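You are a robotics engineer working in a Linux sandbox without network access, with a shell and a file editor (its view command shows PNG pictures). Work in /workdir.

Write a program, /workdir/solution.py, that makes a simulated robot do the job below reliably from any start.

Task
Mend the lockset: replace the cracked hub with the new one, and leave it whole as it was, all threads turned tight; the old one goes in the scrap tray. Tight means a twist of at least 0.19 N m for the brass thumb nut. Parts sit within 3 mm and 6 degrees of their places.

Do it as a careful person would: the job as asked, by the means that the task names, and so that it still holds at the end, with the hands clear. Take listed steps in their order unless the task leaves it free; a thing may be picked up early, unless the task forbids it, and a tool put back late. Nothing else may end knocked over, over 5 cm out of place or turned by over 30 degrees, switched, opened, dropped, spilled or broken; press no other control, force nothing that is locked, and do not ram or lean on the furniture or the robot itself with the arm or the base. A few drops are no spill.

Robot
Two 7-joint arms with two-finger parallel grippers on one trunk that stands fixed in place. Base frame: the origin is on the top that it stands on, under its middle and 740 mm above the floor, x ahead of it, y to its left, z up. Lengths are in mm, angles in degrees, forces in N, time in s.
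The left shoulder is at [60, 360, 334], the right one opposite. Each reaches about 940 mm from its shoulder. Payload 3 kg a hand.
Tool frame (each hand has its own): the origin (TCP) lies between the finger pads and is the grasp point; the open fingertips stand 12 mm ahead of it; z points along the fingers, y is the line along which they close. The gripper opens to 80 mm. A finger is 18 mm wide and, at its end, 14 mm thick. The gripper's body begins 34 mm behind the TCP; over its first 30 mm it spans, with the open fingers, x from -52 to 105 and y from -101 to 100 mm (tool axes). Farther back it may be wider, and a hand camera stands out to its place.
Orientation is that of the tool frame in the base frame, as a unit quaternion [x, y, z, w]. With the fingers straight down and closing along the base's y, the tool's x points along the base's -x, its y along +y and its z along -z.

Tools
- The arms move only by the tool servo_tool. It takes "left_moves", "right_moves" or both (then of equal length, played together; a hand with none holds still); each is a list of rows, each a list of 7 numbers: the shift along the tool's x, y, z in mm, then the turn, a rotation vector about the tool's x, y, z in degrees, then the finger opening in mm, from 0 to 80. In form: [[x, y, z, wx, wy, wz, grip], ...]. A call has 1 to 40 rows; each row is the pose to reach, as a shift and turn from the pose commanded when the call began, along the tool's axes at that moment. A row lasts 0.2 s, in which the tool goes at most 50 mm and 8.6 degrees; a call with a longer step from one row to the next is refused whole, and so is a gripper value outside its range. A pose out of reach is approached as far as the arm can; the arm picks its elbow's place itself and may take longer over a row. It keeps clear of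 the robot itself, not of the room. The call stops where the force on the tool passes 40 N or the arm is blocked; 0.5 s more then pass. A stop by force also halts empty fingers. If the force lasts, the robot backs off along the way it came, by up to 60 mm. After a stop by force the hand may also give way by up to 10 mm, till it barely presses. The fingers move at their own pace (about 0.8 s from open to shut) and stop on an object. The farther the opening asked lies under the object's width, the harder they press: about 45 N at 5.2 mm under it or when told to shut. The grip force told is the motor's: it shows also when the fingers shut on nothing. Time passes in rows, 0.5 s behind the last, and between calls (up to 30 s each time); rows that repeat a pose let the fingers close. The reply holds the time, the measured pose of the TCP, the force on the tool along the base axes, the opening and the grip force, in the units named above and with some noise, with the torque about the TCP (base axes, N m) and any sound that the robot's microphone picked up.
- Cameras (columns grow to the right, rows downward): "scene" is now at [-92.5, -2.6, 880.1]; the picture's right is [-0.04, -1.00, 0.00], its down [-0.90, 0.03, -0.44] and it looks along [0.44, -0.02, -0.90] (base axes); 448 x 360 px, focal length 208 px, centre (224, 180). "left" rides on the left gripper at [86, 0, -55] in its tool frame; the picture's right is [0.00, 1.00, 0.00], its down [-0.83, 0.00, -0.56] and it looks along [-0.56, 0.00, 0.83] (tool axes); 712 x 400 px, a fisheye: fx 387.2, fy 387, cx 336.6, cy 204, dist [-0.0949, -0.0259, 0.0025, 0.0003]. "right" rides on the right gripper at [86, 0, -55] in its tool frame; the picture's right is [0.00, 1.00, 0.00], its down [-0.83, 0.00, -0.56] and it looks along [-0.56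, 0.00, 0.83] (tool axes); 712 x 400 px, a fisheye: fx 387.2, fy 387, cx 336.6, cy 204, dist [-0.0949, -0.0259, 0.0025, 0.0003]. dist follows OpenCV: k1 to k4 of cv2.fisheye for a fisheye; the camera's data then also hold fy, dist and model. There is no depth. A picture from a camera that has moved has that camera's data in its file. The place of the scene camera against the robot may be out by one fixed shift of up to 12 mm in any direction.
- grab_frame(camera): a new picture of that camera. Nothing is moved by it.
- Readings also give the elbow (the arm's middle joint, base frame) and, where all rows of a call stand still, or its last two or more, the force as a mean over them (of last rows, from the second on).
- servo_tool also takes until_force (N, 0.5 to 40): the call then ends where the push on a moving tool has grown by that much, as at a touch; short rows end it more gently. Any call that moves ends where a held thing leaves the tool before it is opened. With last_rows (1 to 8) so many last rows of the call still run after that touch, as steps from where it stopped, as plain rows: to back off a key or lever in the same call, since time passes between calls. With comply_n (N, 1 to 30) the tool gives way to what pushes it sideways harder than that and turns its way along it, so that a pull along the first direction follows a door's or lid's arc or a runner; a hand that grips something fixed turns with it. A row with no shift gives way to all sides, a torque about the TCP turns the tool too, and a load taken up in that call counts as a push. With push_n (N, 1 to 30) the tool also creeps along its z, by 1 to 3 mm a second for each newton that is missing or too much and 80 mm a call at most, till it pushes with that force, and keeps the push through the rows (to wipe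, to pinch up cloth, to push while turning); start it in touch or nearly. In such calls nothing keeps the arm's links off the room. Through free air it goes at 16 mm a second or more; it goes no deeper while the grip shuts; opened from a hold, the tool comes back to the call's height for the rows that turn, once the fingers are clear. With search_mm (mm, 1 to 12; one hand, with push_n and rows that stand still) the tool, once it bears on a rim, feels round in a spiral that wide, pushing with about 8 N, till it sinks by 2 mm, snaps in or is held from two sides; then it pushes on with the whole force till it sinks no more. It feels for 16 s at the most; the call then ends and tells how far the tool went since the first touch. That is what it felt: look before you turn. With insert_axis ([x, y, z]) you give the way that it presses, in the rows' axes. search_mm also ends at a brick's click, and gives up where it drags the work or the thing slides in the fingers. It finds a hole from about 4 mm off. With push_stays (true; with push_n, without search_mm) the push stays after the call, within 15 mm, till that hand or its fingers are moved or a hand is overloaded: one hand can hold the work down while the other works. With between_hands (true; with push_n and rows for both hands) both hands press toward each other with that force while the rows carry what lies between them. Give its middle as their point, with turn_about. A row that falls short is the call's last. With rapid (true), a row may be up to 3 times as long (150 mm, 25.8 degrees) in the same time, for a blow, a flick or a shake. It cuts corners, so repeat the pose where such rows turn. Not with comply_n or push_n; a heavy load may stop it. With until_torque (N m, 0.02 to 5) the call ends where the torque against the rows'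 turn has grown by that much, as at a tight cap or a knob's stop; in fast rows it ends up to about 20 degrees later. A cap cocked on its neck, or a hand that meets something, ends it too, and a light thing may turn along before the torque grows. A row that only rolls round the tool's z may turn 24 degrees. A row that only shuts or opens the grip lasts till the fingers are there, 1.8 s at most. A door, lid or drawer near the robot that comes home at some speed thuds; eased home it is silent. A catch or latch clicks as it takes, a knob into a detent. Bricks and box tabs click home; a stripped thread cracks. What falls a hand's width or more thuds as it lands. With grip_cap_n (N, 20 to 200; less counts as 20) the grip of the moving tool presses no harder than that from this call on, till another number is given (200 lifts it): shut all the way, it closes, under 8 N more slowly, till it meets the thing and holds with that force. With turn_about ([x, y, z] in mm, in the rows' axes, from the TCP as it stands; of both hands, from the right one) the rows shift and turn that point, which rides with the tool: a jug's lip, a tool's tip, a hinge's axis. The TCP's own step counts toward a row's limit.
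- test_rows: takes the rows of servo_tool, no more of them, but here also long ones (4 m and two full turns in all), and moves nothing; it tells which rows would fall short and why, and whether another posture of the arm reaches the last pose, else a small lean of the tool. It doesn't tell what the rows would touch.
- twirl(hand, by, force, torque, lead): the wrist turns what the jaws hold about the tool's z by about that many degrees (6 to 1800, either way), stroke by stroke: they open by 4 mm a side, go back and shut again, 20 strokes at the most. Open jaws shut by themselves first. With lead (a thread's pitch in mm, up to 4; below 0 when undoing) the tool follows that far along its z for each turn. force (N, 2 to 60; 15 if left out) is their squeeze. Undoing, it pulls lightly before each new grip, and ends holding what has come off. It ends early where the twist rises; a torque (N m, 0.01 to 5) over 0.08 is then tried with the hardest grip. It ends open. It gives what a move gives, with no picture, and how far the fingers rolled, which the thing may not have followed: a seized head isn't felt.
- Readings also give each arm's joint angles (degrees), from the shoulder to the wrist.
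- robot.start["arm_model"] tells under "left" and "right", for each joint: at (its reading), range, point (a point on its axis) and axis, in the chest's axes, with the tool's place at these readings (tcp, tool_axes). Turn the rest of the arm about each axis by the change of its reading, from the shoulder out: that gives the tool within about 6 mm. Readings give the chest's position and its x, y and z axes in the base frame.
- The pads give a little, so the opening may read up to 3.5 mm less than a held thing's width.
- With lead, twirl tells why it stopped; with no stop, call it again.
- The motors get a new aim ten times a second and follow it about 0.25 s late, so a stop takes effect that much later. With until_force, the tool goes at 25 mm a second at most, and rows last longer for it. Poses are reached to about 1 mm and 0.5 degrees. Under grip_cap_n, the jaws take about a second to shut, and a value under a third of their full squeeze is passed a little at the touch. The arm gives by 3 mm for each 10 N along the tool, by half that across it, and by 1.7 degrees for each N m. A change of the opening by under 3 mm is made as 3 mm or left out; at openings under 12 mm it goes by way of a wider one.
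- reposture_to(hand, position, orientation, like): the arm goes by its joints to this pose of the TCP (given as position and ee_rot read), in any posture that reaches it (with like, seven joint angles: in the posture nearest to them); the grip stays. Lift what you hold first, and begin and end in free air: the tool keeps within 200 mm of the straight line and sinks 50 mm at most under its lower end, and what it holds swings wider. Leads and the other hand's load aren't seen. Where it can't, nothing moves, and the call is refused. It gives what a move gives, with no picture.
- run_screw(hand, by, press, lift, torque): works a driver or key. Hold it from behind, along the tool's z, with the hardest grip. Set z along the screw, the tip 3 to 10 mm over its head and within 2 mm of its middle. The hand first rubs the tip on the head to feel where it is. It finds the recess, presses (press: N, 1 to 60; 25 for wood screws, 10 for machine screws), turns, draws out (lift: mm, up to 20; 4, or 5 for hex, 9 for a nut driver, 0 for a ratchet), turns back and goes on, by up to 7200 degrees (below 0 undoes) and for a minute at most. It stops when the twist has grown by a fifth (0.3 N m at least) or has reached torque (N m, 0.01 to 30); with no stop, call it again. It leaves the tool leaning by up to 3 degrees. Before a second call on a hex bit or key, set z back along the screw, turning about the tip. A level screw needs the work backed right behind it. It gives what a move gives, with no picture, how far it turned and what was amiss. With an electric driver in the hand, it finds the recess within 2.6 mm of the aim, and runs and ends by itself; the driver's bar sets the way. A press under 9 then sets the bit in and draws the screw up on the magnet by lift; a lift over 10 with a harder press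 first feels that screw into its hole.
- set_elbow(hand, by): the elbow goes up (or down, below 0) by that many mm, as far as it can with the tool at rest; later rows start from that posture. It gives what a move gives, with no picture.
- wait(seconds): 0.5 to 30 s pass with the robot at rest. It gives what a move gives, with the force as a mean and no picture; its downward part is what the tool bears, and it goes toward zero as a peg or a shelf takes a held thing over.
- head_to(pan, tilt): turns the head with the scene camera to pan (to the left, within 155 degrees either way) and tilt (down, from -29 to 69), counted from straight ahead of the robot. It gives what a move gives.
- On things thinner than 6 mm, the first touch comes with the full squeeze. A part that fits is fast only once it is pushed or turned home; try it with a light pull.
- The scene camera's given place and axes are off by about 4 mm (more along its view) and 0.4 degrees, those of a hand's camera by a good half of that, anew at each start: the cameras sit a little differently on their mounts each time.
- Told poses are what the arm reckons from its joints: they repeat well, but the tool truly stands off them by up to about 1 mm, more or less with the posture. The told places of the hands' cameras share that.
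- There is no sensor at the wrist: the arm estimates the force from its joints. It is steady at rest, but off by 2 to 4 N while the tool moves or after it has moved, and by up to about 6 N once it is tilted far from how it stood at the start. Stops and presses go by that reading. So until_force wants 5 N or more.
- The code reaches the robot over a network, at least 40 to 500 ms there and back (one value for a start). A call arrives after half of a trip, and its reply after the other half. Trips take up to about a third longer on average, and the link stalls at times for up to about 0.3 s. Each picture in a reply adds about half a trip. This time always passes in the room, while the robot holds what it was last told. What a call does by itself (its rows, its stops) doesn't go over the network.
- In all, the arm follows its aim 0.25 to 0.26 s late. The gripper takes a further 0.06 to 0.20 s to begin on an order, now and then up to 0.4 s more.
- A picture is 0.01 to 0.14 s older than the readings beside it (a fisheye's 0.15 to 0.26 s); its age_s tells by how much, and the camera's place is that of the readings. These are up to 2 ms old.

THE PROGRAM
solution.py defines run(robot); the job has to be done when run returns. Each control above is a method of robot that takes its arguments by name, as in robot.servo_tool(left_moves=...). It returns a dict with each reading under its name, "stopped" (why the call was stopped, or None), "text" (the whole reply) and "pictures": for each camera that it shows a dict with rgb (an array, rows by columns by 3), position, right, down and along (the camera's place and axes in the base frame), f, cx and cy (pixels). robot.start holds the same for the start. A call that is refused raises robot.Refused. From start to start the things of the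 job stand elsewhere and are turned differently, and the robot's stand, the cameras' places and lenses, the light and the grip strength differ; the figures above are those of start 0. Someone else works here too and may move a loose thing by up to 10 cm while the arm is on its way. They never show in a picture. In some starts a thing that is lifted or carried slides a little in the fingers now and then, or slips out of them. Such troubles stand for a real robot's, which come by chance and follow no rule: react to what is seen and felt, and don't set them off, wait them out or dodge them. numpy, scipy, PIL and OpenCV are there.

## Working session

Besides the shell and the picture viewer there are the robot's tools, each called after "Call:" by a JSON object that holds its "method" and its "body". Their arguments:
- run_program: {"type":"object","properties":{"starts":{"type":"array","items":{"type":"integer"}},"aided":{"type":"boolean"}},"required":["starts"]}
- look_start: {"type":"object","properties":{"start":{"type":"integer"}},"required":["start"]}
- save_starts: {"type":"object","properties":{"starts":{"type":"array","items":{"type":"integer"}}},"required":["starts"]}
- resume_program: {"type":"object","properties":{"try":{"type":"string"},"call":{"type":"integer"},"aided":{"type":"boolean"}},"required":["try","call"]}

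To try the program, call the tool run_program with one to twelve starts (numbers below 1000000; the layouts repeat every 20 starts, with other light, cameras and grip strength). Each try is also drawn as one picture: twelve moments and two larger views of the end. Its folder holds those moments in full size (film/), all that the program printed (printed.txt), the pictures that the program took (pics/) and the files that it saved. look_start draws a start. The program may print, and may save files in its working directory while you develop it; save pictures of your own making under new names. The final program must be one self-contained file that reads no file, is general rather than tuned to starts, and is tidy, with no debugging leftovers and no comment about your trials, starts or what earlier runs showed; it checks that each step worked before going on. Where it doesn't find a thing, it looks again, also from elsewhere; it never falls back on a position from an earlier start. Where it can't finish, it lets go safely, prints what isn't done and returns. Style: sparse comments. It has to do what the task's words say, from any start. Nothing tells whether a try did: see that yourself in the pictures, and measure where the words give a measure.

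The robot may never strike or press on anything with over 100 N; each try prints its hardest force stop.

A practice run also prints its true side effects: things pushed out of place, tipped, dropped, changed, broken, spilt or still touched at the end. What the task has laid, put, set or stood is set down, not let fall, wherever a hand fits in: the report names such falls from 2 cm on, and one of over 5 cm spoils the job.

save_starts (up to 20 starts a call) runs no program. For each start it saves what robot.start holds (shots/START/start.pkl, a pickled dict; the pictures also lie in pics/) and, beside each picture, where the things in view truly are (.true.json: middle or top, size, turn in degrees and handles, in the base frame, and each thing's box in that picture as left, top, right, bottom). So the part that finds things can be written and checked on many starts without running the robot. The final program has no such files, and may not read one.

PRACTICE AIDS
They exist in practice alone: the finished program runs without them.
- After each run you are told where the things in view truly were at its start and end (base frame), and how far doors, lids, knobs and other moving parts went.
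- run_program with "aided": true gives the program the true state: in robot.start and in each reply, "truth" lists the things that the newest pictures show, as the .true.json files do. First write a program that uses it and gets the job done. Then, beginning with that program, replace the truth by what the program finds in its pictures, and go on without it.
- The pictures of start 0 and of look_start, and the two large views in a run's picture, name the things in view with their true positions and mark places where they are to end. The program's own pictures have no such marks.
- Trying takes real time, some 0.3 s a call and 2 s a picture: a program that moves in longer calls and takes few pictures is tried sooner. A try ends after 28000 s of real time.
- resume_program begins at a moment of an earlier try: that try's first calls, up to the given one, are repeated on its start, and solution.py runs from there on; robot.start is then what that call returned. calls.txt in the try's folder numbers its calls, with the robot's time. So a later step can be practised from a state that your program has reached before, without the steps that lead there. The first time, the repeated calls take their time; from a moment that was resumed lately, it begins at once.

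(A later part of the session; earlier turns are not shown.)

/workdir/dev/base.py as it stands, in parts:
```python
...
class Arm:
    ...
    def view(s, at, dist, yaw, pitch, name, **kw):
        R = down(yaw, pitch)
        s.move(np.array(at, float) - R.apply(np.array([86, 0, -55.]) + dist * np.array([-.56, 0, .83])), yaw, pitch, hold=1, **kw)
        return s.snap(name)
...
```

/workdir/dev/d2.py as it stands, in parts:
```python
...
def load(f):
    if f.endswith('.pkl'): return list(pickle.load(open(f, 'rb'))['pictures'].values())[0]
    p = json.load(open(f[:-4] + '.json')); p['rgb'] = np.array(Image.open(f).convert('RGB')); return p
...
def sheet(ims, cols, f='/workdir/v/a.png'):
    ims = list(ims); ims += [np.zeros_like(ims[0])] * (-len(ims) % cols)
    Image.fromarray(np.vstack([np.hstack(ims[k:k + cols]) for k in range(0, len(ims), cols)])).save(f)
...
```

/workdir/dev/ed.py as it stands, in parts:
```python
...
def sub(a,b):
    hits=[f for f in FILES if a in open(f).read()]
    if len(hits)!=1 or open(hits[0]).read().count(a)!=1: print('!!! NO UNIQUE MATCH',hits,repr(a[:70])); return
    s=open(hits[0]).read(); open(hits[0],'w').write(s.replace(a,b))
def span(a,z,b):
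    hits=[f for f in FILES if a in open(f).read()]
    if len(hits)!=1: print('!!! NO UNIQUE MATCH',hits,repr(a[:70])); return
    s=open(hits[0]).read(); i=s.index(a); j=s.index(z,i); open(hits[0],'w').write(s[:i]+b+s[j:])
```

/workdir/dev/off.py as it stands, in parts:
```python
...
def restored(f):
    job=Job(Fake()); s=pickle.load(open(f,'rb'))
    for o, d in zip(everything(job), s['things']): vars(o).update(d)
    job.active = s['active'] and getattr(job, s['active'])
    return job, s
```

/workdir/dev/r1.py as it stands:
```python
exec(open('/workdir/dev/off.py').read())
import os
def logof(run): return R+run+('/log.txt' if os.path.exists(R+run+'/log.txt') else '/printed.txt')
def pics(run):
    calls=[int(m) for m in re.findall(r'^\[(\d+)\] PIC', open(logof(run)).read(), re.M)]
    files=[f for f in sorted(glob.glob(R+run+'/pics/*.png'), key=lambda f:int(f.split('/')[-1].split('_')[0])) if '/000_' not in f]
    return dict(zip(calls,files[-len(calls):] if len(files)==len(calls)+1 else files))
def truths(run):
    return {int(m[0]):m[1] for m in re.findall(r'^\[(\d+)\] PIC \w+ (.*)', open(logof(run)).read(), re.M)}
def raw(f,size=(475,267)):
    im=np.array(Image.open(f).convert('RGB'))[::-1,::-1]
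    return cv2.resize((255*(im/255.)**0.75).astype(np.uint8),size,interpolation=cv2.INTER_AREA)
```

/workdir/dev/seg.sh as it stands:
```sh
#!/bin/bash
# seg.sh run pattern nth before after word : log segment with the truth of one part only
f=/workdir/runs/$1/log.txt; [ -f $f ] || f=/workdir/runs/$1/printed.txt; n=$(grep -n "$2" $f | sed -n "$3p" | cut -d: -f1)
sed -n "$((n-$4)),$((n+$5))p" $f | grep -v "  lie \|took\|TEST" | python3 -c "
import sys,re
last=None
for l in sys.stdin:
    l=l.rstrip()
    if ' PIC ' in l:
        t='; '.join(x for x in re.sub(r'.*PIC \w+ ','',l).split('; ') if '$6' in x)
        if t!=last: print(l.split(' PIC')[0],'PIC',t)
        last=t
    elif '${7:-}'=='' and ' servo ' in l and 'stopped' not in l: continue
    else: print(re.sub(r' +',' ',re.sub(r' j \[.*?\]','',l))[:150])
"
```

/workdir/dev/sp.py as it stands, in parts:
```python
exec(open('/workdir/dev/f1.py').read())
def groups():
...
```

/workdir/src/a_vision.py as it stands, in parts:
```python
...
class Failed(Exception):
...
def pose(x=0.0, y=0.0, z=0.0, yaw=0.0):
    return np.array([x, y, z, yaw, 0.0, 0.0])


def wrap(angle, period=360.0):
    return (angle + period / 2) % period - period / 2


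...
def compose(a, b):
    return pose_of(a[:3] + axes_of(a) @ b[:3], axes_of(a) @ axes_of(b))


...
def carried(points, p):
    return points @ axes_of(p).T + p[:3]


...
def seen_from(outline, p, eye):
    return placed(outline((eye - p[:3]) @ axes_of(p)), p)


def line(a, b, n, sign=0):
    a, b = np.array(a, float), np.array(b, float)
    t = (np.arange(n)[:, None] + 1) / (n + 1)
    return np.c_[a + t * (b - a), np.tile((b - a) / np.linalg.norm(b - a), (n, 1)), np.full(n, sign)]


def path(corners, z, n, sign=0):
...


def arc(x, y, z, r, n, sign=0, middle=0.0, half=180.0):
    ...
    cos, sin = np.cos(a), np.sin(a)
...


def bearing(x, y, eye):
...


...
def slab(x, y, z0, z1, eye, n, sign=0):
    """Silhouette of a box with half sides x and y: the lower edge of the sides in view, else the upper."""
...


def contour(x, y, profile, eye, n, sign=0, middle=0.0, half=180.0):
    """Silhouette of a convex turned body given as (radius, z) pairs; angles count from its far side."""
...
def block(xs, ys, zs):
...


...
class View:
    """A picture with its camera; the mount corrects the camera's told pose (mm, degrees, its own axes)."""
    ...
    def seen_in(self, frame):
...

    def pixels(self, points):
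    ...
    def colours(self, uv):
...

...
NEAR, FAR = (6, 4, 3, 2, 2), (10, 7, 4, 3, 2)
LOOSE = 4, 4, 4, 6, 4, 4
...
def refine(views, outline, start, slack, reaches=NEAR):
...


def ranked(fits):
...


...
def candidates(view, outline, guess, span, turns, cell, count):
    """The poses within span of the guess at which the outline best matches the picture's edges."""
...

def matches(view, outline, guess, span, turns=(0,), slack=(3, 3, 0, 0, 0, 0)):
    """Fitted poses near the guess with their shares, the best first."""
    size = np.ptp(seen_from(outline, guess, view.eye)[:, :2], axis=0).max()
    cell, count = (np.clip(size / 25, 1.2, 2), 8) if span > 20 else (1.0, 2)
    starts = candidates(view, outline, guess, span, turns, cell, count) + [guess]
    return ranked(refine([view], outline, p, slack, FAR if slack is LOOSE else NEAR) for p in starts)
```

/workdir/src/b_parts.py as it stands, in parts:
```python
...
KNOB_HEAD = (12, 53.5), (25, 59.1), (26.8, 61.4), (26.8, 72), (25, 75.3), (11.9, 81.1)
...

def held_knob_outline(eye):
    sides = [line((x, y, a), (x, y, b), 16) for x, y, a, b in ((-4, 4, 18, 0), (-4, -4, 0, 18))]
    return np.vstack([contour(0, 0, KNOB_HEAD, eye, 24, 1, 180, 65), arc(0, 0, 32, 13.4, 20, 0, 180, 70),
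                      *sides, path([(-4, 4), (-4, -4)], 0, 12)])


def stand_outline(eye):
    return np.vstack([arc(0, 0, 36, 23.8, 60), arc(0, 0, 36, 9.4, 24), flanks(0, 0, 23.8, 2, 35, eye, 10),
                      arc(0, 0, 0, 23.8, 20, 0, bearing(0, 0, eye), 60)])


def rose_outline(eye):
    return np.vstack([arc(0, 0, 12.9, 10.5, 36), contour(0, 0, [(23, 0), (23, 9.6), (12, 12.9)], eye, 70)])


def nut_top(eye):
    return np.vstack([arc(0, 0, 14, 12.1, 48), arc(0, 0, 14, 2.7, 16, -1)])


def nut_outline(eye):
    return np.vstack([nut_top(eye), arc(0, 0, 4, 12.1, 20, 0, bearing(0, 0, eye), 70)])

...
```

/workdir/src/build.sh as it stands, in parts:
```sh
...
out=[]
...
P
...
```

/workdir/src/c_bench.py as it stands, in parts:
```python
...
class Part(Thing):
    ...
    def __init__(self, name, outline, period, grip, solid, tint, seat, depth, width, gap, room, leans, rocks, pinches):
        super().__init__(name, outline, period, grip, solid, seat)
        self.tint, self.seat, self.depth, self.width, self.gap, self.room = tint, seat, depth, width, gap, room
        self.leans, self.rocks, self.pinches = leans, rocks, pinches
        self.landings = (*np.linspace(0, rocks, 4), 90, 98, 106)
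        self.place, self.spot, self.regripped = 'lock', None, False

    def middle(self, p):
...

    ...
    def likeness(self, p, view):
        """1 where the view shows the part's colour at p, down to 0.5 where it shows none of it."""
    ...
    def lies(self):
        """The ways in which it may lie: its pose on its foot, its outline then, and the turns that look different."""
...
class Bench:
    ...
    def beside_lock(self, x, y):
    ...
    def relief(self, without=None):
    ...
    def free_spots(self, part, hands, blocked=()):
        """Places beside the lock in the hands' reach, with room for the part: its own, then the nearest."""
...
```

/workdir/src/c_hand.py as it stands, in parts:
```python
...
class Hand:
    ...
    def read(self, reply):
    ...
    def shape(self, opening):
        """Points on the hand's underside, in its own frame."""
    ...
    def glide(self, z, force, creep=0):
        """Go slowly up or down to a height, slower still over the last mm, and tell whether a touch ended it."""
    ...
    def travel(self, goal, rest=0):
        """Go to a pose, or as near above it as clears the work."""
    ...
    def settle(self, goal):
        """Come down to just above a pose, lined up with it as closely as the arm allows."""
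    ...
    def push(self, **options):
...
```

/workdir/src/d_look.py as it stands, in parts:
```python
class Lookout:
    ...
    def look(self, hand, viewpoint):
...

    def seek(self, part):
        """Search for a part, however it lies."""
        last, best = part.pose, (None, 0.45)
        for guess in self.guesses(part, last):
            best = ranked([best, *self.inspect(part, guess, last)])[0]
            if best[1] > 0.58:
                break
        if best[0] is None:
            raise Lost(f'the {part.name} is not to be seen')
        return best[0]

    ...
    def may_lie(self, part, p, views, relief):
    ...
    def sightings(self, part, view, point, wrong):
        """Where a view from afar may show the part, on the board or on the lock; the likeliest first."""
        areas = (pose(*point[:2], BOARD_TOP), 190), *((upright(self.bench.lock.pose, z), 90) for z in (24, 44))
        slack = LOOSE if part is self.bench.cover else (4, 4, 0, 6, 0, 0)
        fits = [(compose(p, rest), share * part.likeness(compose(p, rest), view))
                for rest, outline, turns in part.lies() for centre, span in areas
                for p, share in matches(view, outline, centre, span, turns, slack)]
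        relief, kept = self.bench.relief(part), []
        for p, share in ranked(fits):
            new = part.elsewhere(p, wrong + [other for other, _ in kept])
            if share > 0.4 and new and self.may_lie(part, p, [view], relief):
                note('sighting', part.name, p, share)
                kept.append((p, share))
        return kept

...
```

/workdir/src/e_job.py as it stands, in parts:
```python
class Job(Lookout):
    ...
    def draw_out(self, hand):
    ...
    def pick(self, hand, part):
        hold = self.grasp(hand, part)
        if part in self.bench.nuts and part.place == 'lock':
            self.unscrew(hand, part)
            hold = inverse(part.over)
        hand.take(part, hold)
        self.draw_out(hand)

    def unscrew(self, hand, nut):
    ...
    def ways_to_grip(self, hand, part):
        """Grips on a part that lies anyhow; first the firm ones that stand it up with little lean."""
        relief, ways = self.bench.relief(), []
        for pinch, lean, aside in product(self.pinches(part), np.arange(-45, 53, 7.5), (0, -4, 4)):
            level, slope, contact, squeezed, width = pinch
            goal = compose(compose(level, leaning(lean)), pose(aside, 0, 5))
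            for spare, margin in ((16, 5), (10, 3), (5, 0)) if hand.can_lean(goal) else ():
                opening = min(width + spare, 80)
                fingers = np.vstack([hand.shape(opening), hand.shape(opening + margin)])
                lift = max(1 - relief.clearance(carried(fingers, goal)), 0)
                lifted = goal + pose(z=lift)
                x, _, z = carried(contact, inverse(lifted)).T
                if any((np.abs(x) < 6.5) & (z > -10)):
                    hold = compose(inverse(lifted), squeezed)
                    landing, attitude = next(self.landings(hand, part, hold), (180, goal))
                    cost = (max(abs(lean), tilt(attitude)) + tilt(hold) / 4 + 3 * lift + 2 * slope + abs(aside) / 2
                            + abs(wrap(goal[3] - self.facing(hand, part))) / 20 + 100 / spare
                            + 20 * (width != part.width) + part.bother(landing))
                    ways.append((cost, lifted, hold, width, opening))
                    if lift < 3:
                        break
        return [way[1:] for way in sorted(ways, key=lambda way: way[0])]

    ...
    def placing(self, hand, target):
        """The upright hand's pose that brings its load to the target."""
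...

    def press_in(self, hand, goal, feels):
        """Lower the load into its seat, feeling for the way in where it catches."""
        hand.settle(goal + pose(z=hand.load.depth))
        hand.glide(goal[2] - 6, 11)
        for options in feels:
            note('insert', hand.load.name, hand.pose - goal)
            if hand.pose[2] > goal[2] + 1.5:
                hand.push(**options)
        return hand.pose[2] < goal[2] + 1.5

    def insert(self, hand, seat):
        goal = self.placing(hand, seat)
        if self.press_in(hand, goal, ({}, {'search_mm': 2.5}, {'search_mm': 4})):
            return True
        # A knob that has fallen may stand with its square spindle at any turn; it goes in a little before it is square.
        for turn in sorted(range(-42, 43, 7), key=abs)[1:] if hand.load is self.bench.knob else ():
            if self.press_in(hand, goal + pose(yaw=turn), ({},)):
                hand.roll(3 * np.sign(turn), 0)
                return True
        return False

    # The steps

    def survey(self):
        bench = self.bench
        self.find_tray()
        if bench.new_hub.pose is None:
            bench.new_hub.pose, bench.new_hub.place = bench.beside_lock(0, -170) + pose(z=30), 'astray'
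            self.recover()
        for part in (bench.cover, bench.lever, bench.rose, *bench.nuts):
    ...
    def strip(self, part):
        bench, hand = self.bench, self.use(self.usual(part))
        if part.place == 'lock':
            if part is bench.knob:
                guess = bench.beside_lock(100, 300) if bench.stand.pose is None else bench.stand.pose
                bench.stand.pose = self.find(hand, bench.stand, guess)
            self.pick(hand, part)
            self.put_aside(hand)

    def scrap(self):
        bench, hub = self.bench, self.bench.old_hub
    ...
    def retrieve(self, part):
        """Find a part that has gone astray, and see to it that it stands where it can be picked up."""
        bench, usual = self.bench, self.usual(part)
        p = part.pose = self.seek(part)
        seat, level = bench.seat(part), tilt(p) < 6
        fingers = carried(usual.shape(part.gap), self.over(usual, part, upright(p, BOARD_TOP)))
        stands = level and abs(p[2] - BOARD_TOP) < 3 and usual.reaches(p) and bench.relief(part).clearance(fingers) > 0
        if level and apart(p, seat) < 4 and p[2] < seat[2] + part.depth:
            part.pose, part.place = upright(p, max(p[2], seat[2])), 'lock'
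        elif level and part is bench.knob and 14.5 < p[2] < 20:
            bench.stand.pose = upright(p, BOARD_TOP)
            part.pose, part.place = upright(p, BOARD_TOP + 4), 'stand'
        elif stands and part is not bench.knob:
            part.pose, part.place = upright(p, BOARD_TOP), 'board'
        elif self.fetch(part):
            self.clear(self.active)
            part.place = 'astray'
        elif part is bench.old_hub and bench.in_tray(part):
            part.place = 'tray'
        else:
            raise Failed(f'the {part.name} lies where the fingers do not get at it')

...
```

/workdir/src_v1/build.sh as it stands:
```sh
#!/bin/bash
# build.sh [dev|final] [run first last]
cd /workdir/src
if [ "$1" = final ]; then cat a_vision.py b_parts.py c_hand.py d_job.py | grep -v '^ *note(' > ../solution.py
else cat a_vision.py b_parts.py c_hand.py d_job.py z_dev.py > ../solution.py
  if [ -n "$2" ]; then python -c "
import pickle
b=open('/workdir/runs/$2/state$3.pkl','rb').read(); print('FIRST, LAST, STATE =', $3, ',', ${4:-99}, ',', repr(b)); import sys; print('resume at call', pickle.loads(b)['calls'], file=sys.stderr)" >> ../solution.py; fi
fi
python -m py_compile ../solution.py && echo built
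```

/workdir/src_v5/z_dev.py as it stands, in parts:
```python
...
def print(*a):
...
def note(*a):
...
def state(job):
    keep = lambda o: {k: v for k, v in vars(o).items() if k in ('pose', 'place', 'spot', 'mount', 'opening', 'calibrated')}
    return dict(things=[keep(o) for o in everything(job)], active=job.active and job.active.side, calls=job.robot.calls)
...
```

```bash
cd /workdir; cp -r src src_v6; cat > /tmp/e1.py <<'E'
exec(open('/workdir/dev/ed.py').read())
sub('''def held_knob_outline(eye):
    sides = [line((x, y, a), (x, y, b), 16) for x, y, a, b in ((-4, 4, 18, 0), (-4, -4, 0, 18))]
    return np.vstack([contour(0, 0, KNOB_HEAD, eye, 24, 1, 180, 65), arc(0, 0, 32, 13.4, 20, 0, 180, 70),
                      *sides, path([(-4, 4), (-4, -4)], 0, 12)])
''','''def held_knob_outline(eye):
    near, spindle = bearing(0, 0, eye), slab(4, 4, 0, 18, eye, 12)
    left, _, _, right = sorted(product((-4, 4), repeat=2), key=lambda corner: wrap(bearing(*corner, eye) - near))
    return np.vstack([contour(0, 0, KNOB_HEAD, eye, 24, 1, 180, 65), arc(0, 0, 32, 13.4, 20, 0, near, 70),
                      *(line((*corner, 0), (*corner, 18), 16) for corner in (left, right)), spindle[spindle[:, 2] < 1]])


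def spindle_turn(views, hold):
    """How far the held knob's square spindle is turned from hold, by the silhouette of its end."""
    end = views[0].pixels(hold[:3] - [3, 0, 0])
    grid = end + (np.dstack(np.meshgrid(np.arange(192), np.arange(160))) - [96, 80]) / 4
    planes = [plane for view in views for plane in cv2.split(view.colours(grid))]

    def merit(turn):
        corners = views[0].pixels(carried(block((-3.8, 3.8), (-3.8, 3.8), (0, 30)), hold + pose(yaw=turn)))
        hull = cv2.convexHull(np.int32((corners - end) * 4 + [72.5, 56.5]))
        mask = cv2.fillConvexPoly(np.zeros((112, 144), np.float32), hull, 1)
        return sum(cv2.matchTemplate(plane, mask, cv2.TM_CCOEFF_NORMED) ** 2 for plane in planes).max()

    return max(range(-45, 45), key=merit)
''')
sub('''    def seek(self, part):
''','''    def check_spindle(self, hand):
        """Measure how the held knob is turned, with the bare board behind it."""
        spot, views = self.bench.beside_lock(*self.bench.free_spots(hand.load, (hand,))[0]), []
        for turn in (-50, 50):
            hand.travel(pose(*spot[:2], hand.height, hand.home + turn), rest=2)
            views.append(hand.look().seen_in(hand.pose))
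        hand.hold = hand.hold + pose(yaw=spindle_turn(views, hand.hold))
        note('spindle', hand.hold)

    def seek(self, part):
''')
span('    def press_in(self','    # The steps','''    def insert(self, hand, seat):
        """Lower the load into its seat, feeling for the way in where it catches."""
        goal = self.placing(hand, seat)
        hand.settle(goal + pose(z=hand.load.depth))
        hand.glide(goal[2] - 6, 11)
        for options in ({}, {'search_mm': 2.5}, {'search_mm': 4}):
            note('insert', hand.load.name, hand.pose - goal)
            if hand.pose[2] > goal[2] + 1.5:
                hand.push(**options)
        return hand.pose[2] < goal[2] + 1.5

''')
sub('''        self.pick(hand, part)
        # The hub goes''','''        self.pick(hand, part)
        if part is self.bench.knob and part.upset:
            self.check_spindle(hand)
        # The hub goes''')
sub('''            self.draw_out(hand)
            raise Failed(f'the {part.name} does not go in')''','''            part.upset = True
            self.draw_out(hand)
            raise Failed(f'the {part.name} does not go in')''')
sub('''        p = part.pose = self.seek(part)
''','''        p = part.pose = self.seek(part)
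        part.upset = True
''')
sub("self.place, self.spot, self.regripped = 'lock', None, False","self.place, self.spot, self.regripped, self.upset = 'lock', None, False, False")
E
cat dev/ed.py; python /tmp/e1.py; sed -i "s/'opening', 'calibrated')/'opening', 'calibrated', 'upset')/" src/z_dev.py; grep -n "def insert" -B3 -A14 src/e_job.py
```

```text
import glob
FILES=[f'/workdir/src/{f}.py' for f in 'a_vision b_parts c_bench c_hand d_look e_job z_dev x_drop'.split()]
def sub(a,b):
    hits=[f for f in FILES if a in open(f).read()]
    if len(hits)!=1 or open(hits[0]).read().count(a)!=1: print('!!! NO UNIQUE MATCH',hits,repr(a[:70])); return
    s=open(hits[0]).read(); open(hits[0],'w').write(s.replace(a,b))
def span(a,z,b):
    hits=[f for f in FILES if a in open(f).read()]
    if len(hits)!=1: print('!!! NO UNIQUE MATCH',hits,repr(a[:70])); return
    s=open(hits[0]).read(); i=s.index(a); j=s.index(z,i); open(hits[0],'w').write(s[:i]+b+s[j:])
189-            blocked.append(part.foot(compose(goal, hand.hold)))
190-        raise Failed(f'there is no place to put the {part.name} down')
191-
192:    def insert(self, hand, seat):
193-        """Lower the load into its seat, feeling for the way in where it catches."""
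194-        goal = self.placing(hand, seat)
195-        hand.settle(goal + pose(z=hand.load.depth))
196-        hand.glide(goal[2] - 6, 11)
197-        for options in ({}, {'search_mm': 2.5}, {'search_mm': 4}):
198-            note('insert', hand.load.name, hand.pose - goal)
199-            if hand.pose[2] > goal[2] + 1.5:
200-                hand.push(**options)
201-        return hand.pose[2] < goal[2] + 1.5
202-
203-    # The steps
204-
205-    def survey(self):
206-        bench = self.bench
```

```bash
cd /workdir; bash dev/seg.sh 031_start44 "DROPPING lever" 1 3 260 lever | grep -v sighting | cut -c1-170 | head -90
```

```text
 * down [471. 233.02 26.6 90.02 0. 0. ] board
!!! DROPPING lever [412. 228.3 85.4 90.33 9.33 0.11] -9.033607710264615
Trying again: the lever slipped out of the fingers.
[167] PIC lever [413, 217, 38] -91 18
 * inspect lever [413.1 244.17 37.17 -0.06 13.3 7.96] 0.77
 * fetch right [413.55 217.75 42.47 90.87 7.5 0.11] 13.3 29.3
Trying again: the fingers did not get at the lever.
[183] PIC lever [413, 217, 38] -89 14
 * inspect lever [413.37 243.95 36.75 0.49 12.6 -0.71] 0.76
 * fetch right [413.42 229.23 45.02 90.4 7.5 0.05] 13.3 29.3
Trying again: the fingers did not get at the lever.
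[197] PIC lever [414, 217, 38] -90 14
 * inspect lever [413.82 243.78 36.86 0.47 12.94 -1.55] 0.83
 * fetch right [413.69 238.79 47.29 90.28 7.5 0.04] 13.3 29.3
Trying again: the fingers did not get at the lever.
 * inspect lever [414.11 243.74 36.86 0.31 12.47 1.02] 0.82
 * fetch right [414.33 209.57 40.49 90.42 7.5 0.05] 13.3 29.3
Trying again: the fingers did not get at the lever.
[225] PIC lever [413, 217, 38] -90 14
 * inspect lever [412.59 243.41 36.65 0.22 12.44 0.96] 0.8
 * fetch right [412.72 221.64 42.42 90.32 0. 0. ] 13.3 29.3
Trying again: the fingers did not get at the lever.
[239] PIC lever [413, 216, 38] -90 14
 * inspect lever [412.35 243.03 36.5 0.37 12.33 0.77] 0.71
 * fetch right [412.46 232.98 44.88 90.44 0. 0. ] 13.3 29.3
Trying again: the fingers did not get at the lever.
[253] PIC lever [414, 216, 38] -90 14
 * inspect lever [413.98 242.85 36.63 -0.32 12.3 0.74] 0.82
 * fetch right [413.95 224.19 44.45 89.77 7.5 -0.03] 13.3 29.3
Stopped: the fingers did not get at the lever. Not done: take the lever off, scrap the cracked hub, fit the new hub, fit the lever, fit the cover, put
```

```bash
cd /workdir; sed -n '/fetch right \[413.55/,+14p' runs/031_start44/log.txt | sed -E 's/ j \[[^]]*\]//' | cut -c1-200; grep -n "fetch right" -A9 runs/031_start44/log.txt | grep "until_force\|servo 1  .* w [0-2]" | sed -E 's/ j \[[^]]*\]//' | cut -c1-150 | tail -32; python - <<'E'
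exec(open('/workdir/dev/f1.py').read())
P=pics('031_start44'); ims=[]
for c in sorted(P):
    if 166<c<184:
        im=np.ascontiguousarray(raw(P[c],(712,400))); cv2.putText(im,str(c),(4,16),0,0.6,(0,255,0),1); ims.append(im)
sheet(ims[:4],2)
E
```

```text
  * fetch right [413.55 217.75  42.47  90.87   7.5    0.11] 13.3 29.3
[175] 383s r servo 8  [413.6 217.6  85.2  90.7   7.5   0.6] F [0.1, 0.2, -0.1] w 28.9 0.0  
[176] 384s r servo 1  [413.6 218.   62.1  90.8   7.6   0.1] F [-0.9, -0.2, 1.1] w 28.9 0.0  
[177] 385s r servo 1  [413.7 217.3  59.5  90.8   7.6   0.1] F [-1.2, 0.2, 1.0] w 28.9 0.1  
[178] 386s r servo 4 {'until_force': 10} [414.1 217.2  42.8  90.9   7.6   0.1] F [-0.6, 0.1, 2.9] w 28.9 0.1  
[179] 392s r servo 1  [415.6 216.9  43.2  90.7   7.6  -0.3] F [3.1, 1.0, 0.3] w 17.6 49.7  
Trying again: the fingers did not get at the lever.
[180] 394s r servo 1  [415.6 217.   43.2  90.7   7.6  -0.4] F [-1.3, 0.6, 1.1] w 26.5 0.0  
[181] 395s r servo 2  [414.  217.3  84.4  91.2   7.6  -0.4] F [-0.3, -0.5, -1.3] w 26.5 0.1  
[182] 396s r servo 4  [413.6 218.1  97.7  89.8  -0.2   0.3] F [-0.2, 1.1, -1.9] w 79.6 0.1  
[183] PIC right hub [255, 56, 31] 36 0; lever [413, 217, 38] -89 14; cover [242, 220, 21] -90 0; rose [374, 93, 18] -90 0; knob [474, 519, 57] -90 0; nut [462, 102, 19] -36 0; nut [478, 149, 19] -75 0
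[184] 399s r servo 9  [413.4 217.8  97.2  35.2  -0.    0. ] F [-0.5, -0.4, 1.2] w 79.6 0.0  
[185] PIC right hub [255, 56, 31] 36 0; lever [413, 217, 38] -89 14; cover [242, 220, 21] -90 0; rose [374, 93, 18] -90 0; knob [474, 519, 57] -90 0; nut [462, 102, 19] -36 0; nut [478, 149, 19] -75 0
[186] 404s r servo 16  [413.5 217.2  97.4 144.8  -0.   -0.1] F [-1.1, 0.9, 0.0] w 79.6 0.1  
[187] PIC right hub [255, 56, 31] 36 0; lever [413, 217, 38] -89 14; cover [242, 220, 21] -90 0; rose [374, 93, 18] -90 0; knob [474, 519, 57] -90 0; nut [462, 102, 19] -36 0; nut [478, 149, 19] -75 0
266-[176] 384s r servo 1  [413.6 218.   62.1  90.8   7.6   0.1] F [-0.9, -0.2, 1.1] w 28.9 0.0  
267-[177] 385s r servo 1  [413.7 217.3  59.5  90.8   7.6   0.1] F [-1.2, 0.2, 1.0] w 28.9 0.1  
268-[178] 386s r servo 4 {'until_force': 10} [414.1 217.2  42.8  90.9   7.6   0.1] F [-0.6, 0.1, 2.9] w 28.9 0.1  
269-[179] 392s r servo 1  [415.6 216.9  43.2  90.7   7.6  -0.3] F [3.1, 1.0, 0.3] w 17.6 49.7  
271-[180] 394s r servo 1  [415.6 217.   43.2  90.7   7.6  -0.4] F [-1.3, 0.6, 1.1] w 26.5 0.0  
287-[190] 411s r servo 1  [413.6 228.8  64.9  90.6   7.6   0.4] F [0.1, 0.5, 1.1] w 29.2 0.0  
288-[191] 412s r servo 1  [412.9 229.7  61.8  90.6   7.6   0.2] F [-1.4, -0.5, 0.6] w 29.2 0.1  
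289-[192] 413s r servo 4 {'until_force': 10} [413.1 229.9  44.7  90.    7.6   0.2] F [-0.2, -0.8, 1.9] w 29.2 0.1  
290-[193] 414s r servo 1  [413.  229.9  45.   90.2   7.6   0.2] F [-0.1, -0.6, 1.6] w 23.8 49.8  
308-[204] 432s r servo 1  [413.8 239.7  67.9  90.5   7.5  -0.1] F [-1.5, 0.6, 0.5] w 29.6 0.1  
309-[205] 433s r servo 1  [413.5 237.7  63.7  90.    7.3   0.3] F [-0.2, 0.4, 1.3] w 29.6 0.1  
310-[206] 434s r servo 4 {'until_force': 10} [413.9 237.8  46.7  90.    7.3   0.3] F [-0.3, 0.9, 2.2] w 29.6 0.0  
311-[207] 436s r servo 1  [413.6 237.9  46.8  90.    7.3   0.3] F [-0.6, 0.1, 2.6] w 23.8 50.0  
329-[218] 455s r servo 1  [414.3 209.6  60.8  90.7   7.3   0.2] F [-1.5, 0.3, 0.0] w 29.2 0.0  
330-[219] 456s r servo 1  [414.3 209.6  56.9  90.2   7.4  -0.4] F [-0.4, 0.0, 1.1] w 29.2 0.0  
331-[220] 457s r servo 4 {'until_force': 10} [414.2 210.   40.6  90.2   7.4  -0.4] F [-0.8, 0.0, 2.0] w 29.2 0.2  
332-[221] 463s r servo 1  [415.2 209.8  40.5  90.2   7.4  -0.4] F [2.4, -1.2, 0.3] w 17.6 50.1  
334-[222] 464s r servo 1  [414.2 209.4  40.4  90.2   7.4  -0.4] F [0.2, 0.2, 0.7] w 26.5 0.0  
350-[232] 483s r servo 1  [412.1 221.8  62.3  90.6  -0.1  -0.1] F [-0.3, 2.0, 0.5] w 29.2 0.1  
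351-[233] 484s r servo 1  [413.8 222.3  59.2  90.6  -0.1  -0.1] F [-0.9, 0.4, -0.1] w 29.2 0.0  
352-[234] 485s r servo 4 {'until_force': 10} [412.8 221.8  42.2  90.6  -0.1  -0.1] F [0.1, -0.2, 1.3] w 29.2 0.0  
353-[235] 491s r servo 1  [415.  221.5  42.3  90.2  -0.1  -0.4] F [2.6, 0.4, 0.6] w 17.6 49.8  
355-[236] 492s r servo 1  [413.  221.8  42.4  90.6  -0.3   0.2] F [0.4, 0.0, 0.2] w 26.5 0.0  
371-[246] 510s r servo 1  [411.6 232.6  64.8  90.5  -0.1  -0.1] F [-0.1, -0.3, 1.0] w 29.2 0.1  
372-[247] 511s r servo 1  [413.5 232.9  61.7  90.5  -0.1  -0.1] F [-0.8, 0.8, 0.0] w 29.2 0.1  
373-[248] 512s r servo 4 {'until_force': 10} [412.7 232.8  44.7  90.5  -0.1  -0.1] F [0.2, 0.7, 1.8] w 29.2 0.0  
374-[249] 513s r servo 1  [413.1 233.3  45.   90.4  -0.1   0.1] F [-1.2, 0.9, 2.0] w 23.8 50.1  
392-[260] 532s r servo 1  [414.2 224.2  64.4  89.8   7.6   0.1] F [-1.3, 0.6, 1.5] w 29.2 0.0  
393-[261] 533s r servo 1  [413.7 224.3  61.6  89.7   7.2  -0.4] F [-0.7, -0.9, 0.7] w 29.2 0.0  
394-[262] 534s r servo 4 {'until_force': 10} [413.1 224.4  44.2  89.8   7.2  -0.4] F [0.1, 1.0, 0.6] w 29.2 0.2  
395-[263] 535s r servo 1  [413.2 224.3  44.1  90.    7.2  -0.2] F [0.4, 0.9, 1.0] w 23.8 49.9  
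```

View /workdir/v/a.png

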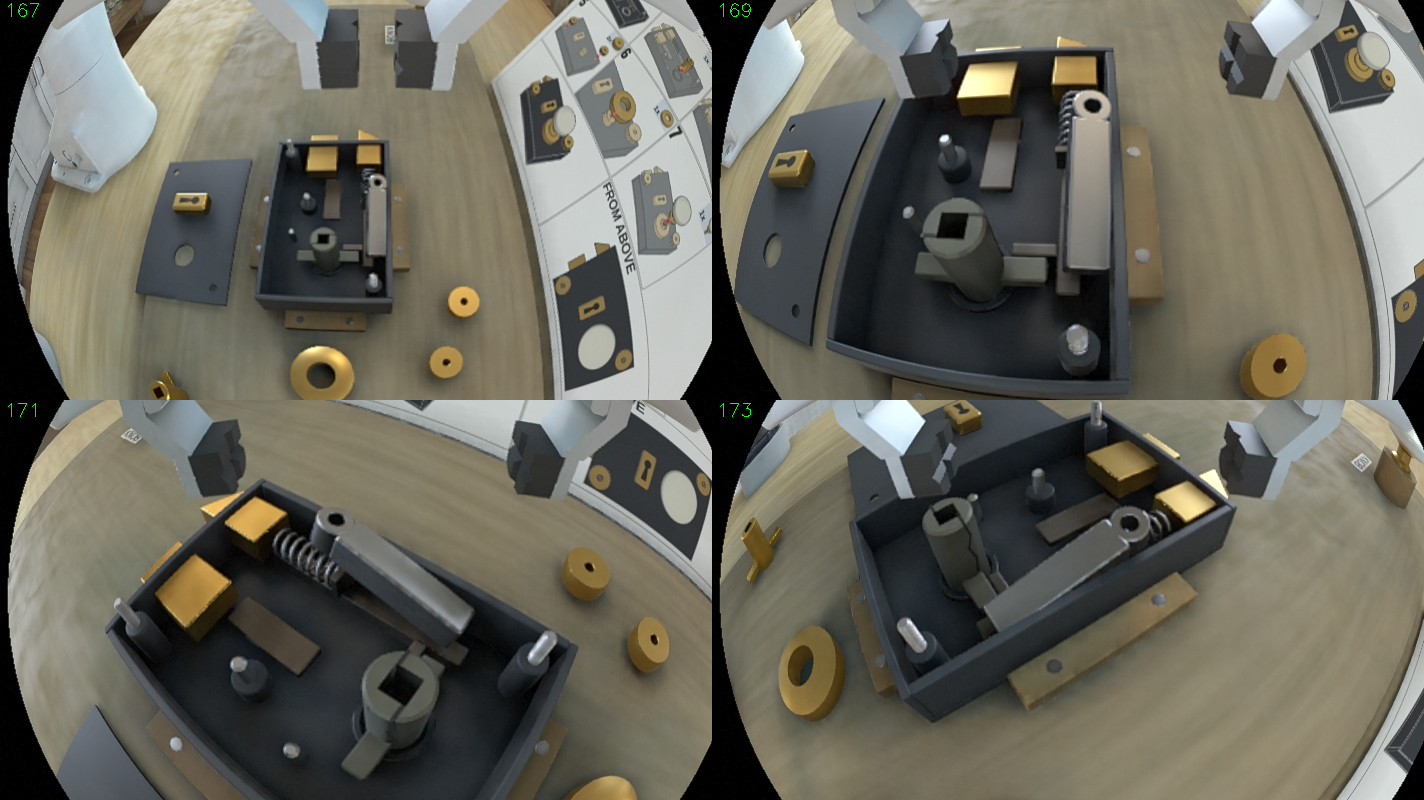

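```bash
cd /workdir; cat > /tmp/e2.py <<'E'
exec(open('/workdir/dev/ed.py').read())
sub("fingers = np.vstack([hand.shape(opening), hand.shape(opening + margin)])","fingers = np.vstack([hand.shape(span) for span in (width + 4, opening, opening + margin)])")
span('def matches(','\n\n\n','''def matches(view, outline, guess, span, turns=(0,), slack=(3, 3, 0, 0, 0, 0), possible=None):
    """Fitted poses near the guess with their shares, the best first."""
    size = np.ptp(seen_from(outline, guess, view.eye)[:, :2], axis=0).max()
    cell, count = (np.clip(size / 25, 1.2, 2), 8) if span > 20 else (1.0, 2)
    starts = [*islice(filter(possible, candidates(view, outline, guess, span, turns, cell, 6 * count)), count), guess]
    return ranked(refine([view], outline, p, slack, FAR if slack is LOOSE else NEAR) for p in starts)''')
E
python /tmp/e2.py; tail -12 src/a_vision.py; cat > /tmp/e3.py <<'E'
exec(open('/workdir/dev/ed.py').read())
sub("[*islice(filter(possible, candidates(view, outline, guess, span, turns, cell, 6 * count)), count), guess]","[*islice(filter(possible, candidates(view, outline, guess, span, turns, cell, 6 * count)), count), guess]")
sub("slack=(3, 3, 0, 0, 0, 0), possible=None)","slack=(3, 3, 0, 0, 0, 0), possible=lambda p: True)")
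span("        fits = [(compose(p, rest), share * part.likeness","        for p, share in ranked(fits):","""        relief, fits, kept = self.bench.relief(part), [], []
        for (rest, outline, turns), (centre, span) in product(part.lies(), areas):
            found = matches(view, outline, centre, span, turns, slack,
                            lambda p: self.may_lie(part, compose(p, rest), [view], relief))
            fits += [(compose(p, rest), share * part.likeness(compose(p, rest), view)) for p, share in found]
""")
E
python /tmp/e3.py; grep -n "def sightings" -A18 src/d_look.py
cat > dev/t46.py <<'E'
exec(open('/workdir/dev/f1.py').read())
run='031_start46'
P=pics(run)
job,s=restored(R+run+'/inspect186.pkl'); b=job.bench; part=b.old_hub
note=lambda *a:None
for c in (174,176,178,180,184,186):
    view=View(load(P[c]), job.right.mount); t=time.time()
    r=job.sightings(part,view,pose(393,-30,12),[])
    print(c,round(time.time()-t,1),[(tuple(part.middle(p).round().astype(int).tolist()),round(float(x),2)) for p,x in r[:5]])
E
python dev/t46.py
```

```text
    peaks = sorted(peaks, key=lambda p: -best[p[0], p[1]])[:count]
    return [guess + pose((i - n) * cell, (j - n) * cell, 0, turns[scores[:, i, j].argmax()]) for i, j in peaks]


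def matches(view, outline, guess, span, turns=(0,), slack=(3, 3, 0, 0, 0, 0), possible=None):
    """Fitted poses near the guess with their shares, the best first."""
    size = np.ptp(seen_from(outline, guess, view.eye)[:, :2], axis=0).max()
    cell, count = (np.clip(size / 25, 1.2, 2), 8) if span > 20 else (1.0, 2)
    starts = [*islice(filter(possible, candidates(view, outline, guess, span, turns, cell, 6 * count)), count), guess]
    return ranked(refine([view], outline, p, slack, FAR if slack is LOOSE else NEAR) for p in starts)


234:    def sightings(self, part, view, point, wrong):
235-        """Where a view from afar may show the part, on the board or on the lock; the likeliest first."""
236-        areas = (pose(*point[:2], BOARD_TOP), 190), *((upright(self.bench.lock.pose, z), 90) for z in (24, 44))
237-        slack = LOOSE if part is self.bench.cover else (4, 4, 0, 6, 0, 0)
238-        relief, fits, kept = self.bench.relief(part), [], []
239-        for (rest, outline, turns), (centre, span) in product(part.lies(), areas):
240-            found = matches(view, outline, centre, span, turns, slack,
241-                            lambda p: self.may_lie(part, compose(p, rest), [view], relief))
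242-            fits += [(compose(p, rest), share * part.likeness(compose(p, rest), view)) for p, share in found]
243-        for p, share in ranked(fits):
244-            new = part.elsewhere(p, wrong + [other for other, _ in kept])
245-            if share > 0.4 and new and self.may_lie(part, p, [view], relief):
246-                note('sighting', part.name, p, share)
247-                kept.append((p, share))
248-        return kept
249-
250-    def inspect(self, part, guess, last):
251-        """Look closely from three sides, and return the poses in which the part may lie there, with their merits."""
252-        part.pose, middle = guess, part.middle(guess)
174 6.8 [((402, 107, 33), 0.57), ((410, 48, 43), 0.55), ((399, 2, 62), 0.54), ((474, 115, 31), 0.52), ((407, 122, 21), 0.52)]
176 5.5 [((387, -59, 21), 0.69), ((408, 120, 33), 0.64), ((329, 126, 31), 0.57), ((405, -5, 43), 0.53), ((388, -11, 63), 0.53)]
178 5.1 [((412, 98, 31), 0.5), ((401, 86, 33), 0.5), ((410, 57, 43), 0.49), ((355, 143, 62), 0.49), ((388, 147, 30), 0.48)]
180 6.7 [((389, 111, 43), 0.62), ((374, 66, 42), 0.61), ((362, 136, 33), 0.61), ((388, -59, 30), 0.6), ((402, 56, 62), 0.59)]
184 4.9 [((329, 13, 33), 0.57), ((417, 95, 65), 0.5), ((405, 123, 33), 0.49), ((358, 144, 31), 0.48), ((344, 14, 53), 0.47)]
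186 5.7 [((390, 129, 33), 0.74), ((400, 99, 53), 0.7), ((404, 126, 33), 0.66), ((410, 77, 63), 0.66), ((411, 1, 53), 0.61)]
```

```bash
cd /workdir; grep -n "DROPPING\|=== STEP\|Trying" runs/031_start44/log.txt | sed -n 6,12p | cut -c1-100; grep -B2 -A4 "DROPPING lever" runs/031_start44/log.txt | cut -c1-90; grep -A5 "DROPPING cracked" runs/031_start46/log.txt | cut -c1-90; ls runs/031_start44/inspect* runs/031_start48/inspect*; python - <<'E'
import pickle
for run,src,calls,name in (('031_start44','inspect167',165,'r'),('031_start46','inspect186',172,'r')):
    s=pickle.load(open(f'/workdir/runs/{run}/{src}.pkl','rb')); print(run,s['calls'],[ (t.get('place'),t['pose'].round() if t['pose'] is not None else None) for t in s['things']][3:11])
E
```

```text
140:=== STEP 5 strip ['nut'] after call 96
175:=== STEP 6 strip ['cover'] after call 127
188:!!! DROPPING cover [358.4  237.6   86.2  179.66   0.02   6.88] -6.874903235759163
193:Trying again: the cover slipped out of the fingers.
223:=== STEP 7 strip ['lever'] after call 151
236:!!! DROPPING lever [412.   228.3   85.4   90.33   9.33   0.11] -9.033607710264615
239:Trying again: the lever slipped out of the fingers.
[160] 356s r servo 2  [356.4 223.   84.8  90.1  -0.1   0.1] j [40, 41, 26, 102, -25, 43, -
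[161] 357s r servo 3  [412.  228.3  85.4  90.3   9.3   0.1] j [33, 44, 27, 101, -24, 33, -
!!! DROPPING lever [412.   228.3   85.4   90.33   9.33   0.11] -9.033607710264615
[162] 358s r servo 1  [412.2 228.2  85.3  90.3   9.3   0.1] j [33, 44, 27, 101, -24, 33, -
[163] 359s r servo 1  [412.2 228.2  85.3  90.3   9.3   0.1] j [33, 44, 27, 101, -24, 33, -
Trying again: the lever slipped out of the fingers.
[164] 360s r servo 1  [412.2 228.2  85.3  90.3   9.3   0.1] j [33, 44, 27, 101, -24, 33, -
!!! DROPPING cracked hub [393.4  -30.3   85.    90.65   2.02   0.25] -2.025920987023712
[169] 354s r servo 1  [393.3 -30.3  85.   90.8   2.    0.3] j [10, 18, 31, 143, -21, 22, -
[170] 355s r servo 1  [393.3 -30.3  85.   90.8   2.    0.3] j [10, 18, 31, 143, -21, 22, -
Trying again: the cracked hub slipped out of the fingers.
[171] 356s r servo 1  [393.3 -30.3  84.9  90.8   2.    0.3] j [10, 18, 31, 143, -21, 22, -
[172] 357s r servo 1  [394.1 -30.2 110.4  90.8   2.    0.3] j [6, 14, 35, 144, -15, 24, -3
runs/031_start44/inspect145.pkl
runs/031_start44/inspect167.pkl
runs/031_start44/inspect181.pkl
runs/031_start44/inspect195.pkl
runs/031_start44/inspect209.pkl
runs/031_start44/inspect223.pkl
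runs/031_start44/inspect237.pkl
runs/031_start44/inspect251.pkl
runs/031_start44/inspect46.pkl
runs/031_start48/inspect383.pkl
runs/031_start48/inspect410.pkl
runs/031_start48/inspect46.pkl
031_start44 167 [('board', array([242., 221.,  12.,   0.,   0.,   0.])), ('astray', array([412., 243.,  73.,   0.,   9.,   0.])), ('board', array([375.,  93.,  12.,  -0.,   0.,   0.])), ('board', array([479., 149.,  12.,  -0.,   0.,   0.])), ('board', array([463., 101.,  12.,   0.,   0.,   0.])), ('lock', array([375., 188.,  16.,   0.,  -0.,   0.])), ('board', array([255.,  56.,  12., -55.,   0.,   0.])), ('stand', array([475., 519.,  16.,   0.,   0.,   0.]))]
031_start46 186 [('board', array([251.,  69.,  12.,   0.,   0.,   0.])), ('board', array([471.,  95.,  12.,  -0.,   0.,   0.])), ('board', array([375., 198.,  12.,   0.,   0.,   0.])), ('board', array([479.,  -3.,  12.,   0.,   0.,   0.])), ('board', array([479., 141.,  12.,  -0.,   0.,   0.])), ('astray', array([393., -29.,  49.,   1.,   2.,   0.])), ('board', array([344., -62.,  12.,  -8.,   0.,   0.])), ('stand', array([476., 369.,  16.,  -0.,  -0.,   0.]))]
```

```bash
cd /workdir; python - <<'E'
import pickle
s=pickle.load(open('/workdir/runs/031_start46/inspect186.pkl','rb')); s['calls']=172; pickle.dump(s,open('/workdir/runs/031_start46/r.pkl','wb'))
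E
grep -n "=== STEP" runs/031_start48/log.txt | tail -2; src/build.sh dev 031_start44/inspect167:7:7 031_start46/r:8:8 031_start48/inspect410:17:17
```

```text
448:=== STEP 16 fit ['rose'] after call 341
478:=== STEP 17 fit ['knob'] after call 363
built031_start44/inspect167 resume at call 167
031_start46/r resume at call 172
031_start48/inspect410 resume at call 410
```

Call:
{"method": "resume_program", "body": {"try": "031_start44", "call": 167, "aided": true}}

```text
start 44: the program ran to its end; ended at 448 s after 49 calls; force stops 0; side effects: none; picture: runs/034_start44/film.png
truly, at the start (base frame, mm): new hub middle [255.0, 56.0, 31.0], turned 36.0 degrees; lock cover middle [375.0, 220.0, 49.0], turned -90.0 degrees; knob rose middle [375.0, 188.0, 49.0], turned -90.0 degrees; porcelain door knob middle [375.0, 188.0, 64.0], turned -90.0 degrees; brass thumb nut middle [339.0, 281.0, 50.0], turned -90.0 degrees; brass thumb nut middle [411.0, 159.0, 50.0], turned -90.0 degrees; scrap tray top [382.0, -54.0, 16.0], turned -4.0 degrees; lock leaflet middle [655.0, 220.0, 133.0], turned -90.0 degrees; scrap tray middle [382.0, -54.0, 23.0], turned -4.0 degrees; lock case middle [375.0, 229.0, 34.0], turned -90.0 degrees; lock work board middle [375.0, 220.0, 24.0], turned -90.0 degrees; paint brush middle [1002.0, 18.0, 167.0], turned 170.0 degrees
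truly, at the end (base frame, mm): new hub middle [255.0, 56.0, 31.0], turned 36.0 degrees; latch lever middle [471.0, 221.0, 18.0], turned -90.0 degrees; lock cover middle [242.0, 221.0, 21.0], turned -90.0 degrees; knob rose middle [374.0, 93.0, 18.0], turned -90.0 degrees; porcelain door knob middle [475.0, 519.0, 57.0], turned -90.0 degrees; brass thumb nut middle [463.0, 102.0, 19.0], turned -36.0 degrees; brass thumb nut middle [479.0, 149.0, 19.0], turned -75.0 degrees; cracked hub middle [376.0, 188.0, 35.0], turned -90.0 degrees; scrap tray top [382.0, -54.0, 16.0], turned -4.0 degrees; drop cloth middle [479.0, -339.0, 25.0], its own corners [[558.0, -436.0, 7.0], [511.0, -342.0, 1.0], [560.0, -262.0, 40.0], [396.0, -336.0, 3.0]], 16% lying open; lock leaflet middle [655.0, 220.0, 133.0], turned -90.0 degrees; lock case middle [376.0, 229.0, 34.0], turned -90.0 degrees; lock work board middle [375.0, 220.0, 24.0], turned -90.0 degrees
The lock is mended.
```

Call:
{"method": "resume_program", "body": {"try": "031_start46", "call": 172, "aided": true}}

```text
start 46: the program ran to its end; ended at 991 s after 128 calls; force stops 0; side effects: none; picture: runs/035_start46/film.png
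truly, at the start (base frame, mm): new hub middle [345.0, -61.0, 31.0], turned -99.0 degrees; lock cover middle [375.0, 70.0, 49.0], turned -90.0 degrees; knob rose middle [375.0, 38.0, 49.0], turned -90.0 degrees; porcelain door knob middle [375.0, 38.0, 64.0], turned -90.0 degrees; brass thumb nut middle [339.0, 131.0, 50.0], turned -90.0 degrees; brass thumb nut middle [411.0, 9.0, 50.0], turned -90.0 degrees; scrap tray top [455.0, -245.0, 16.0], turned -90.0 degrees; lock leaflet middle [658.0, 91.0, 133.0], turned -90.0 degrees; scrap tray middle [455.0, -245.0, 23.0], turned -90.0 degrees; lock case middle [375.0, 78.0, 34.0], turned -90.0 degrees; drop cloth middle [478.0, -490.0, 25.0], its own corners [[558.0, -587.0, 7.0], [511.0, -493.0, 1.0], [560.0, -412.0, 40.0], [396.0, -486.0, 3.0]], 16% lying open; lock work board middle [375.0, 70.0, 24.0], turned -90.0 degrees; filler spreader middle [881.0, -457.0, 169.0], turned 95.0 degrees; wax tin middle [940.0, 310.0, 175.0], turned 90.0 degrees
truly, at the end (base frame, mm): new hub middle [345.0, -61.0, 31.0], turned -99.0 degrees; latch lever middle [471.0, 69.0, 18.0], turned -90.0 degrees; lock cover middle [251.0, 70.0, 21.0], turned -90.0 degrees; knob rose middle [375.0, 199.0, 18.0], turned -90.0 degrees; porcelain door knob middle [476.0, 370.0, 57.0], turned -90.0 degrees; brass thumb nut middle [480.0, 141.0, 19.0], turned -74.0 degrees; brass thumb nut middle [479.0, -4.0, 19.0], turned -92.0 degrees; cracked hub middle [388.0, -58.0, 22.0], turned -10.0 degrees; scrap tray top [455.0, -245.0, 16.0], turned -90.0 degrees; drop cloth middle [478.0, -490.0, 25.0], its own corners [[558.0, -587.0, 7.0], [511.0, -493.0, 1.0], [560.0, -412.0, 40.0], [396.0, -486.0, 3.0]], 16% lying open; scrap tray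 middle [455.0, -245.0, 23.0], turned -90.0 degrees; small spray bottle trigger middle [890.0, 619.0, 340.0], turned to -0.0 degrees (shut 0.0, open 20.0); filler spreader middle [881.0, -457.0, 169.0], turned 95.0 degrees; small spray bottle middle [890.0, 650.0, 272.0], turned 90.0 degrees
truly, parts that move: small spray bottle trigger turns from 0 (shut) to 20 (open) degrees: -0 at the start, -0 to -0 on the way, -0 at the end
Stopped: the cracked hub is not to be seen. Not done: scrap the cracked hub, fit the new hub, fit the lever, f
```

Call:
{"method": "resume_program", "body": {"try": "031_start48", "call": 410, "aided": true}}

```text
start 48: the program ran to its end; ended at 866 s after 33 calls; force stops 0; side effects: none; picture: runs/036_start48/film.png
truly, at the start (base frame, mm): new hub middle [322.0, -12.0, 31.0], turned 95.0 degrees; lock cover middle [375.0, 170.0, 49.0], turned -90.0 degrees; knob rose middle [375.0, 138.0, 49.0], turned -90.0 degrees; porcelain door knob middle [375.0, 138.0, 64.0], turned -90.0 degrees; brass thumb nut middle [339.0, 231.0, 50.0], turned -90.0 degrees; brass thumb nut middle [411.0, 109.0, 50.0], turned -90.0 degrees; scrap tray top [455.0, -145.0, 16.0], turned -90.0 degrees; scrap tray middle [455.0, -145.0, 23.0], turned -90.0 degrees; lock case middle [375.0, 178.0, 34.0], turned -90.0 degrees; lock leaflet middle [655.0, 170.0, 133.0], turned -90.0 degrees; lock work board middle [375.0, 170.0, 24.0], turned -90.0 degrees; drop cloth middle [478.0, -390.0, 25.0], its own corners [[558.0, -487.0, 7.0], [511.0, -393.0, 1.0], [560.0, -312.0, 40.0], [396.0, -386.0, 3.0]], 16% lying open; filler spreader middle [881.0, -357.0, 169.0], turned 95.0 degrees
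truly, at the end (base frame, mm): lock cover middle [376.0, 169.0, 48.0], turned -90.0 degrees; knob rose middle [376.0, 137.0, 49.0], turned -90.0 degrees; porcelain door knob middle [376.0, 137.0, 64.0], turned -94.0 degrees; brass thumb nut middle [340.0, 230.0, 50.0], turned -85.0 degrees; brass thumb nut middle [412.0, 108.0, 50.0], turned -100.0 degrees; cracked hub middle [456.0, -146.0, 35.0], turned -90.0 degrees; scrap tray top [455.0, -145.0, 16.0], turned -90.0 degrees; drop cloth middle [478.0, -390.0, 25.0], its own corners [[558.0, -487.0, 7.0], [511.0, -393.0, 1.0], [560.0, -312.0, 40.0], [396.0, -386.0, 3.0]], 16% lying open
The lock is mended.
```

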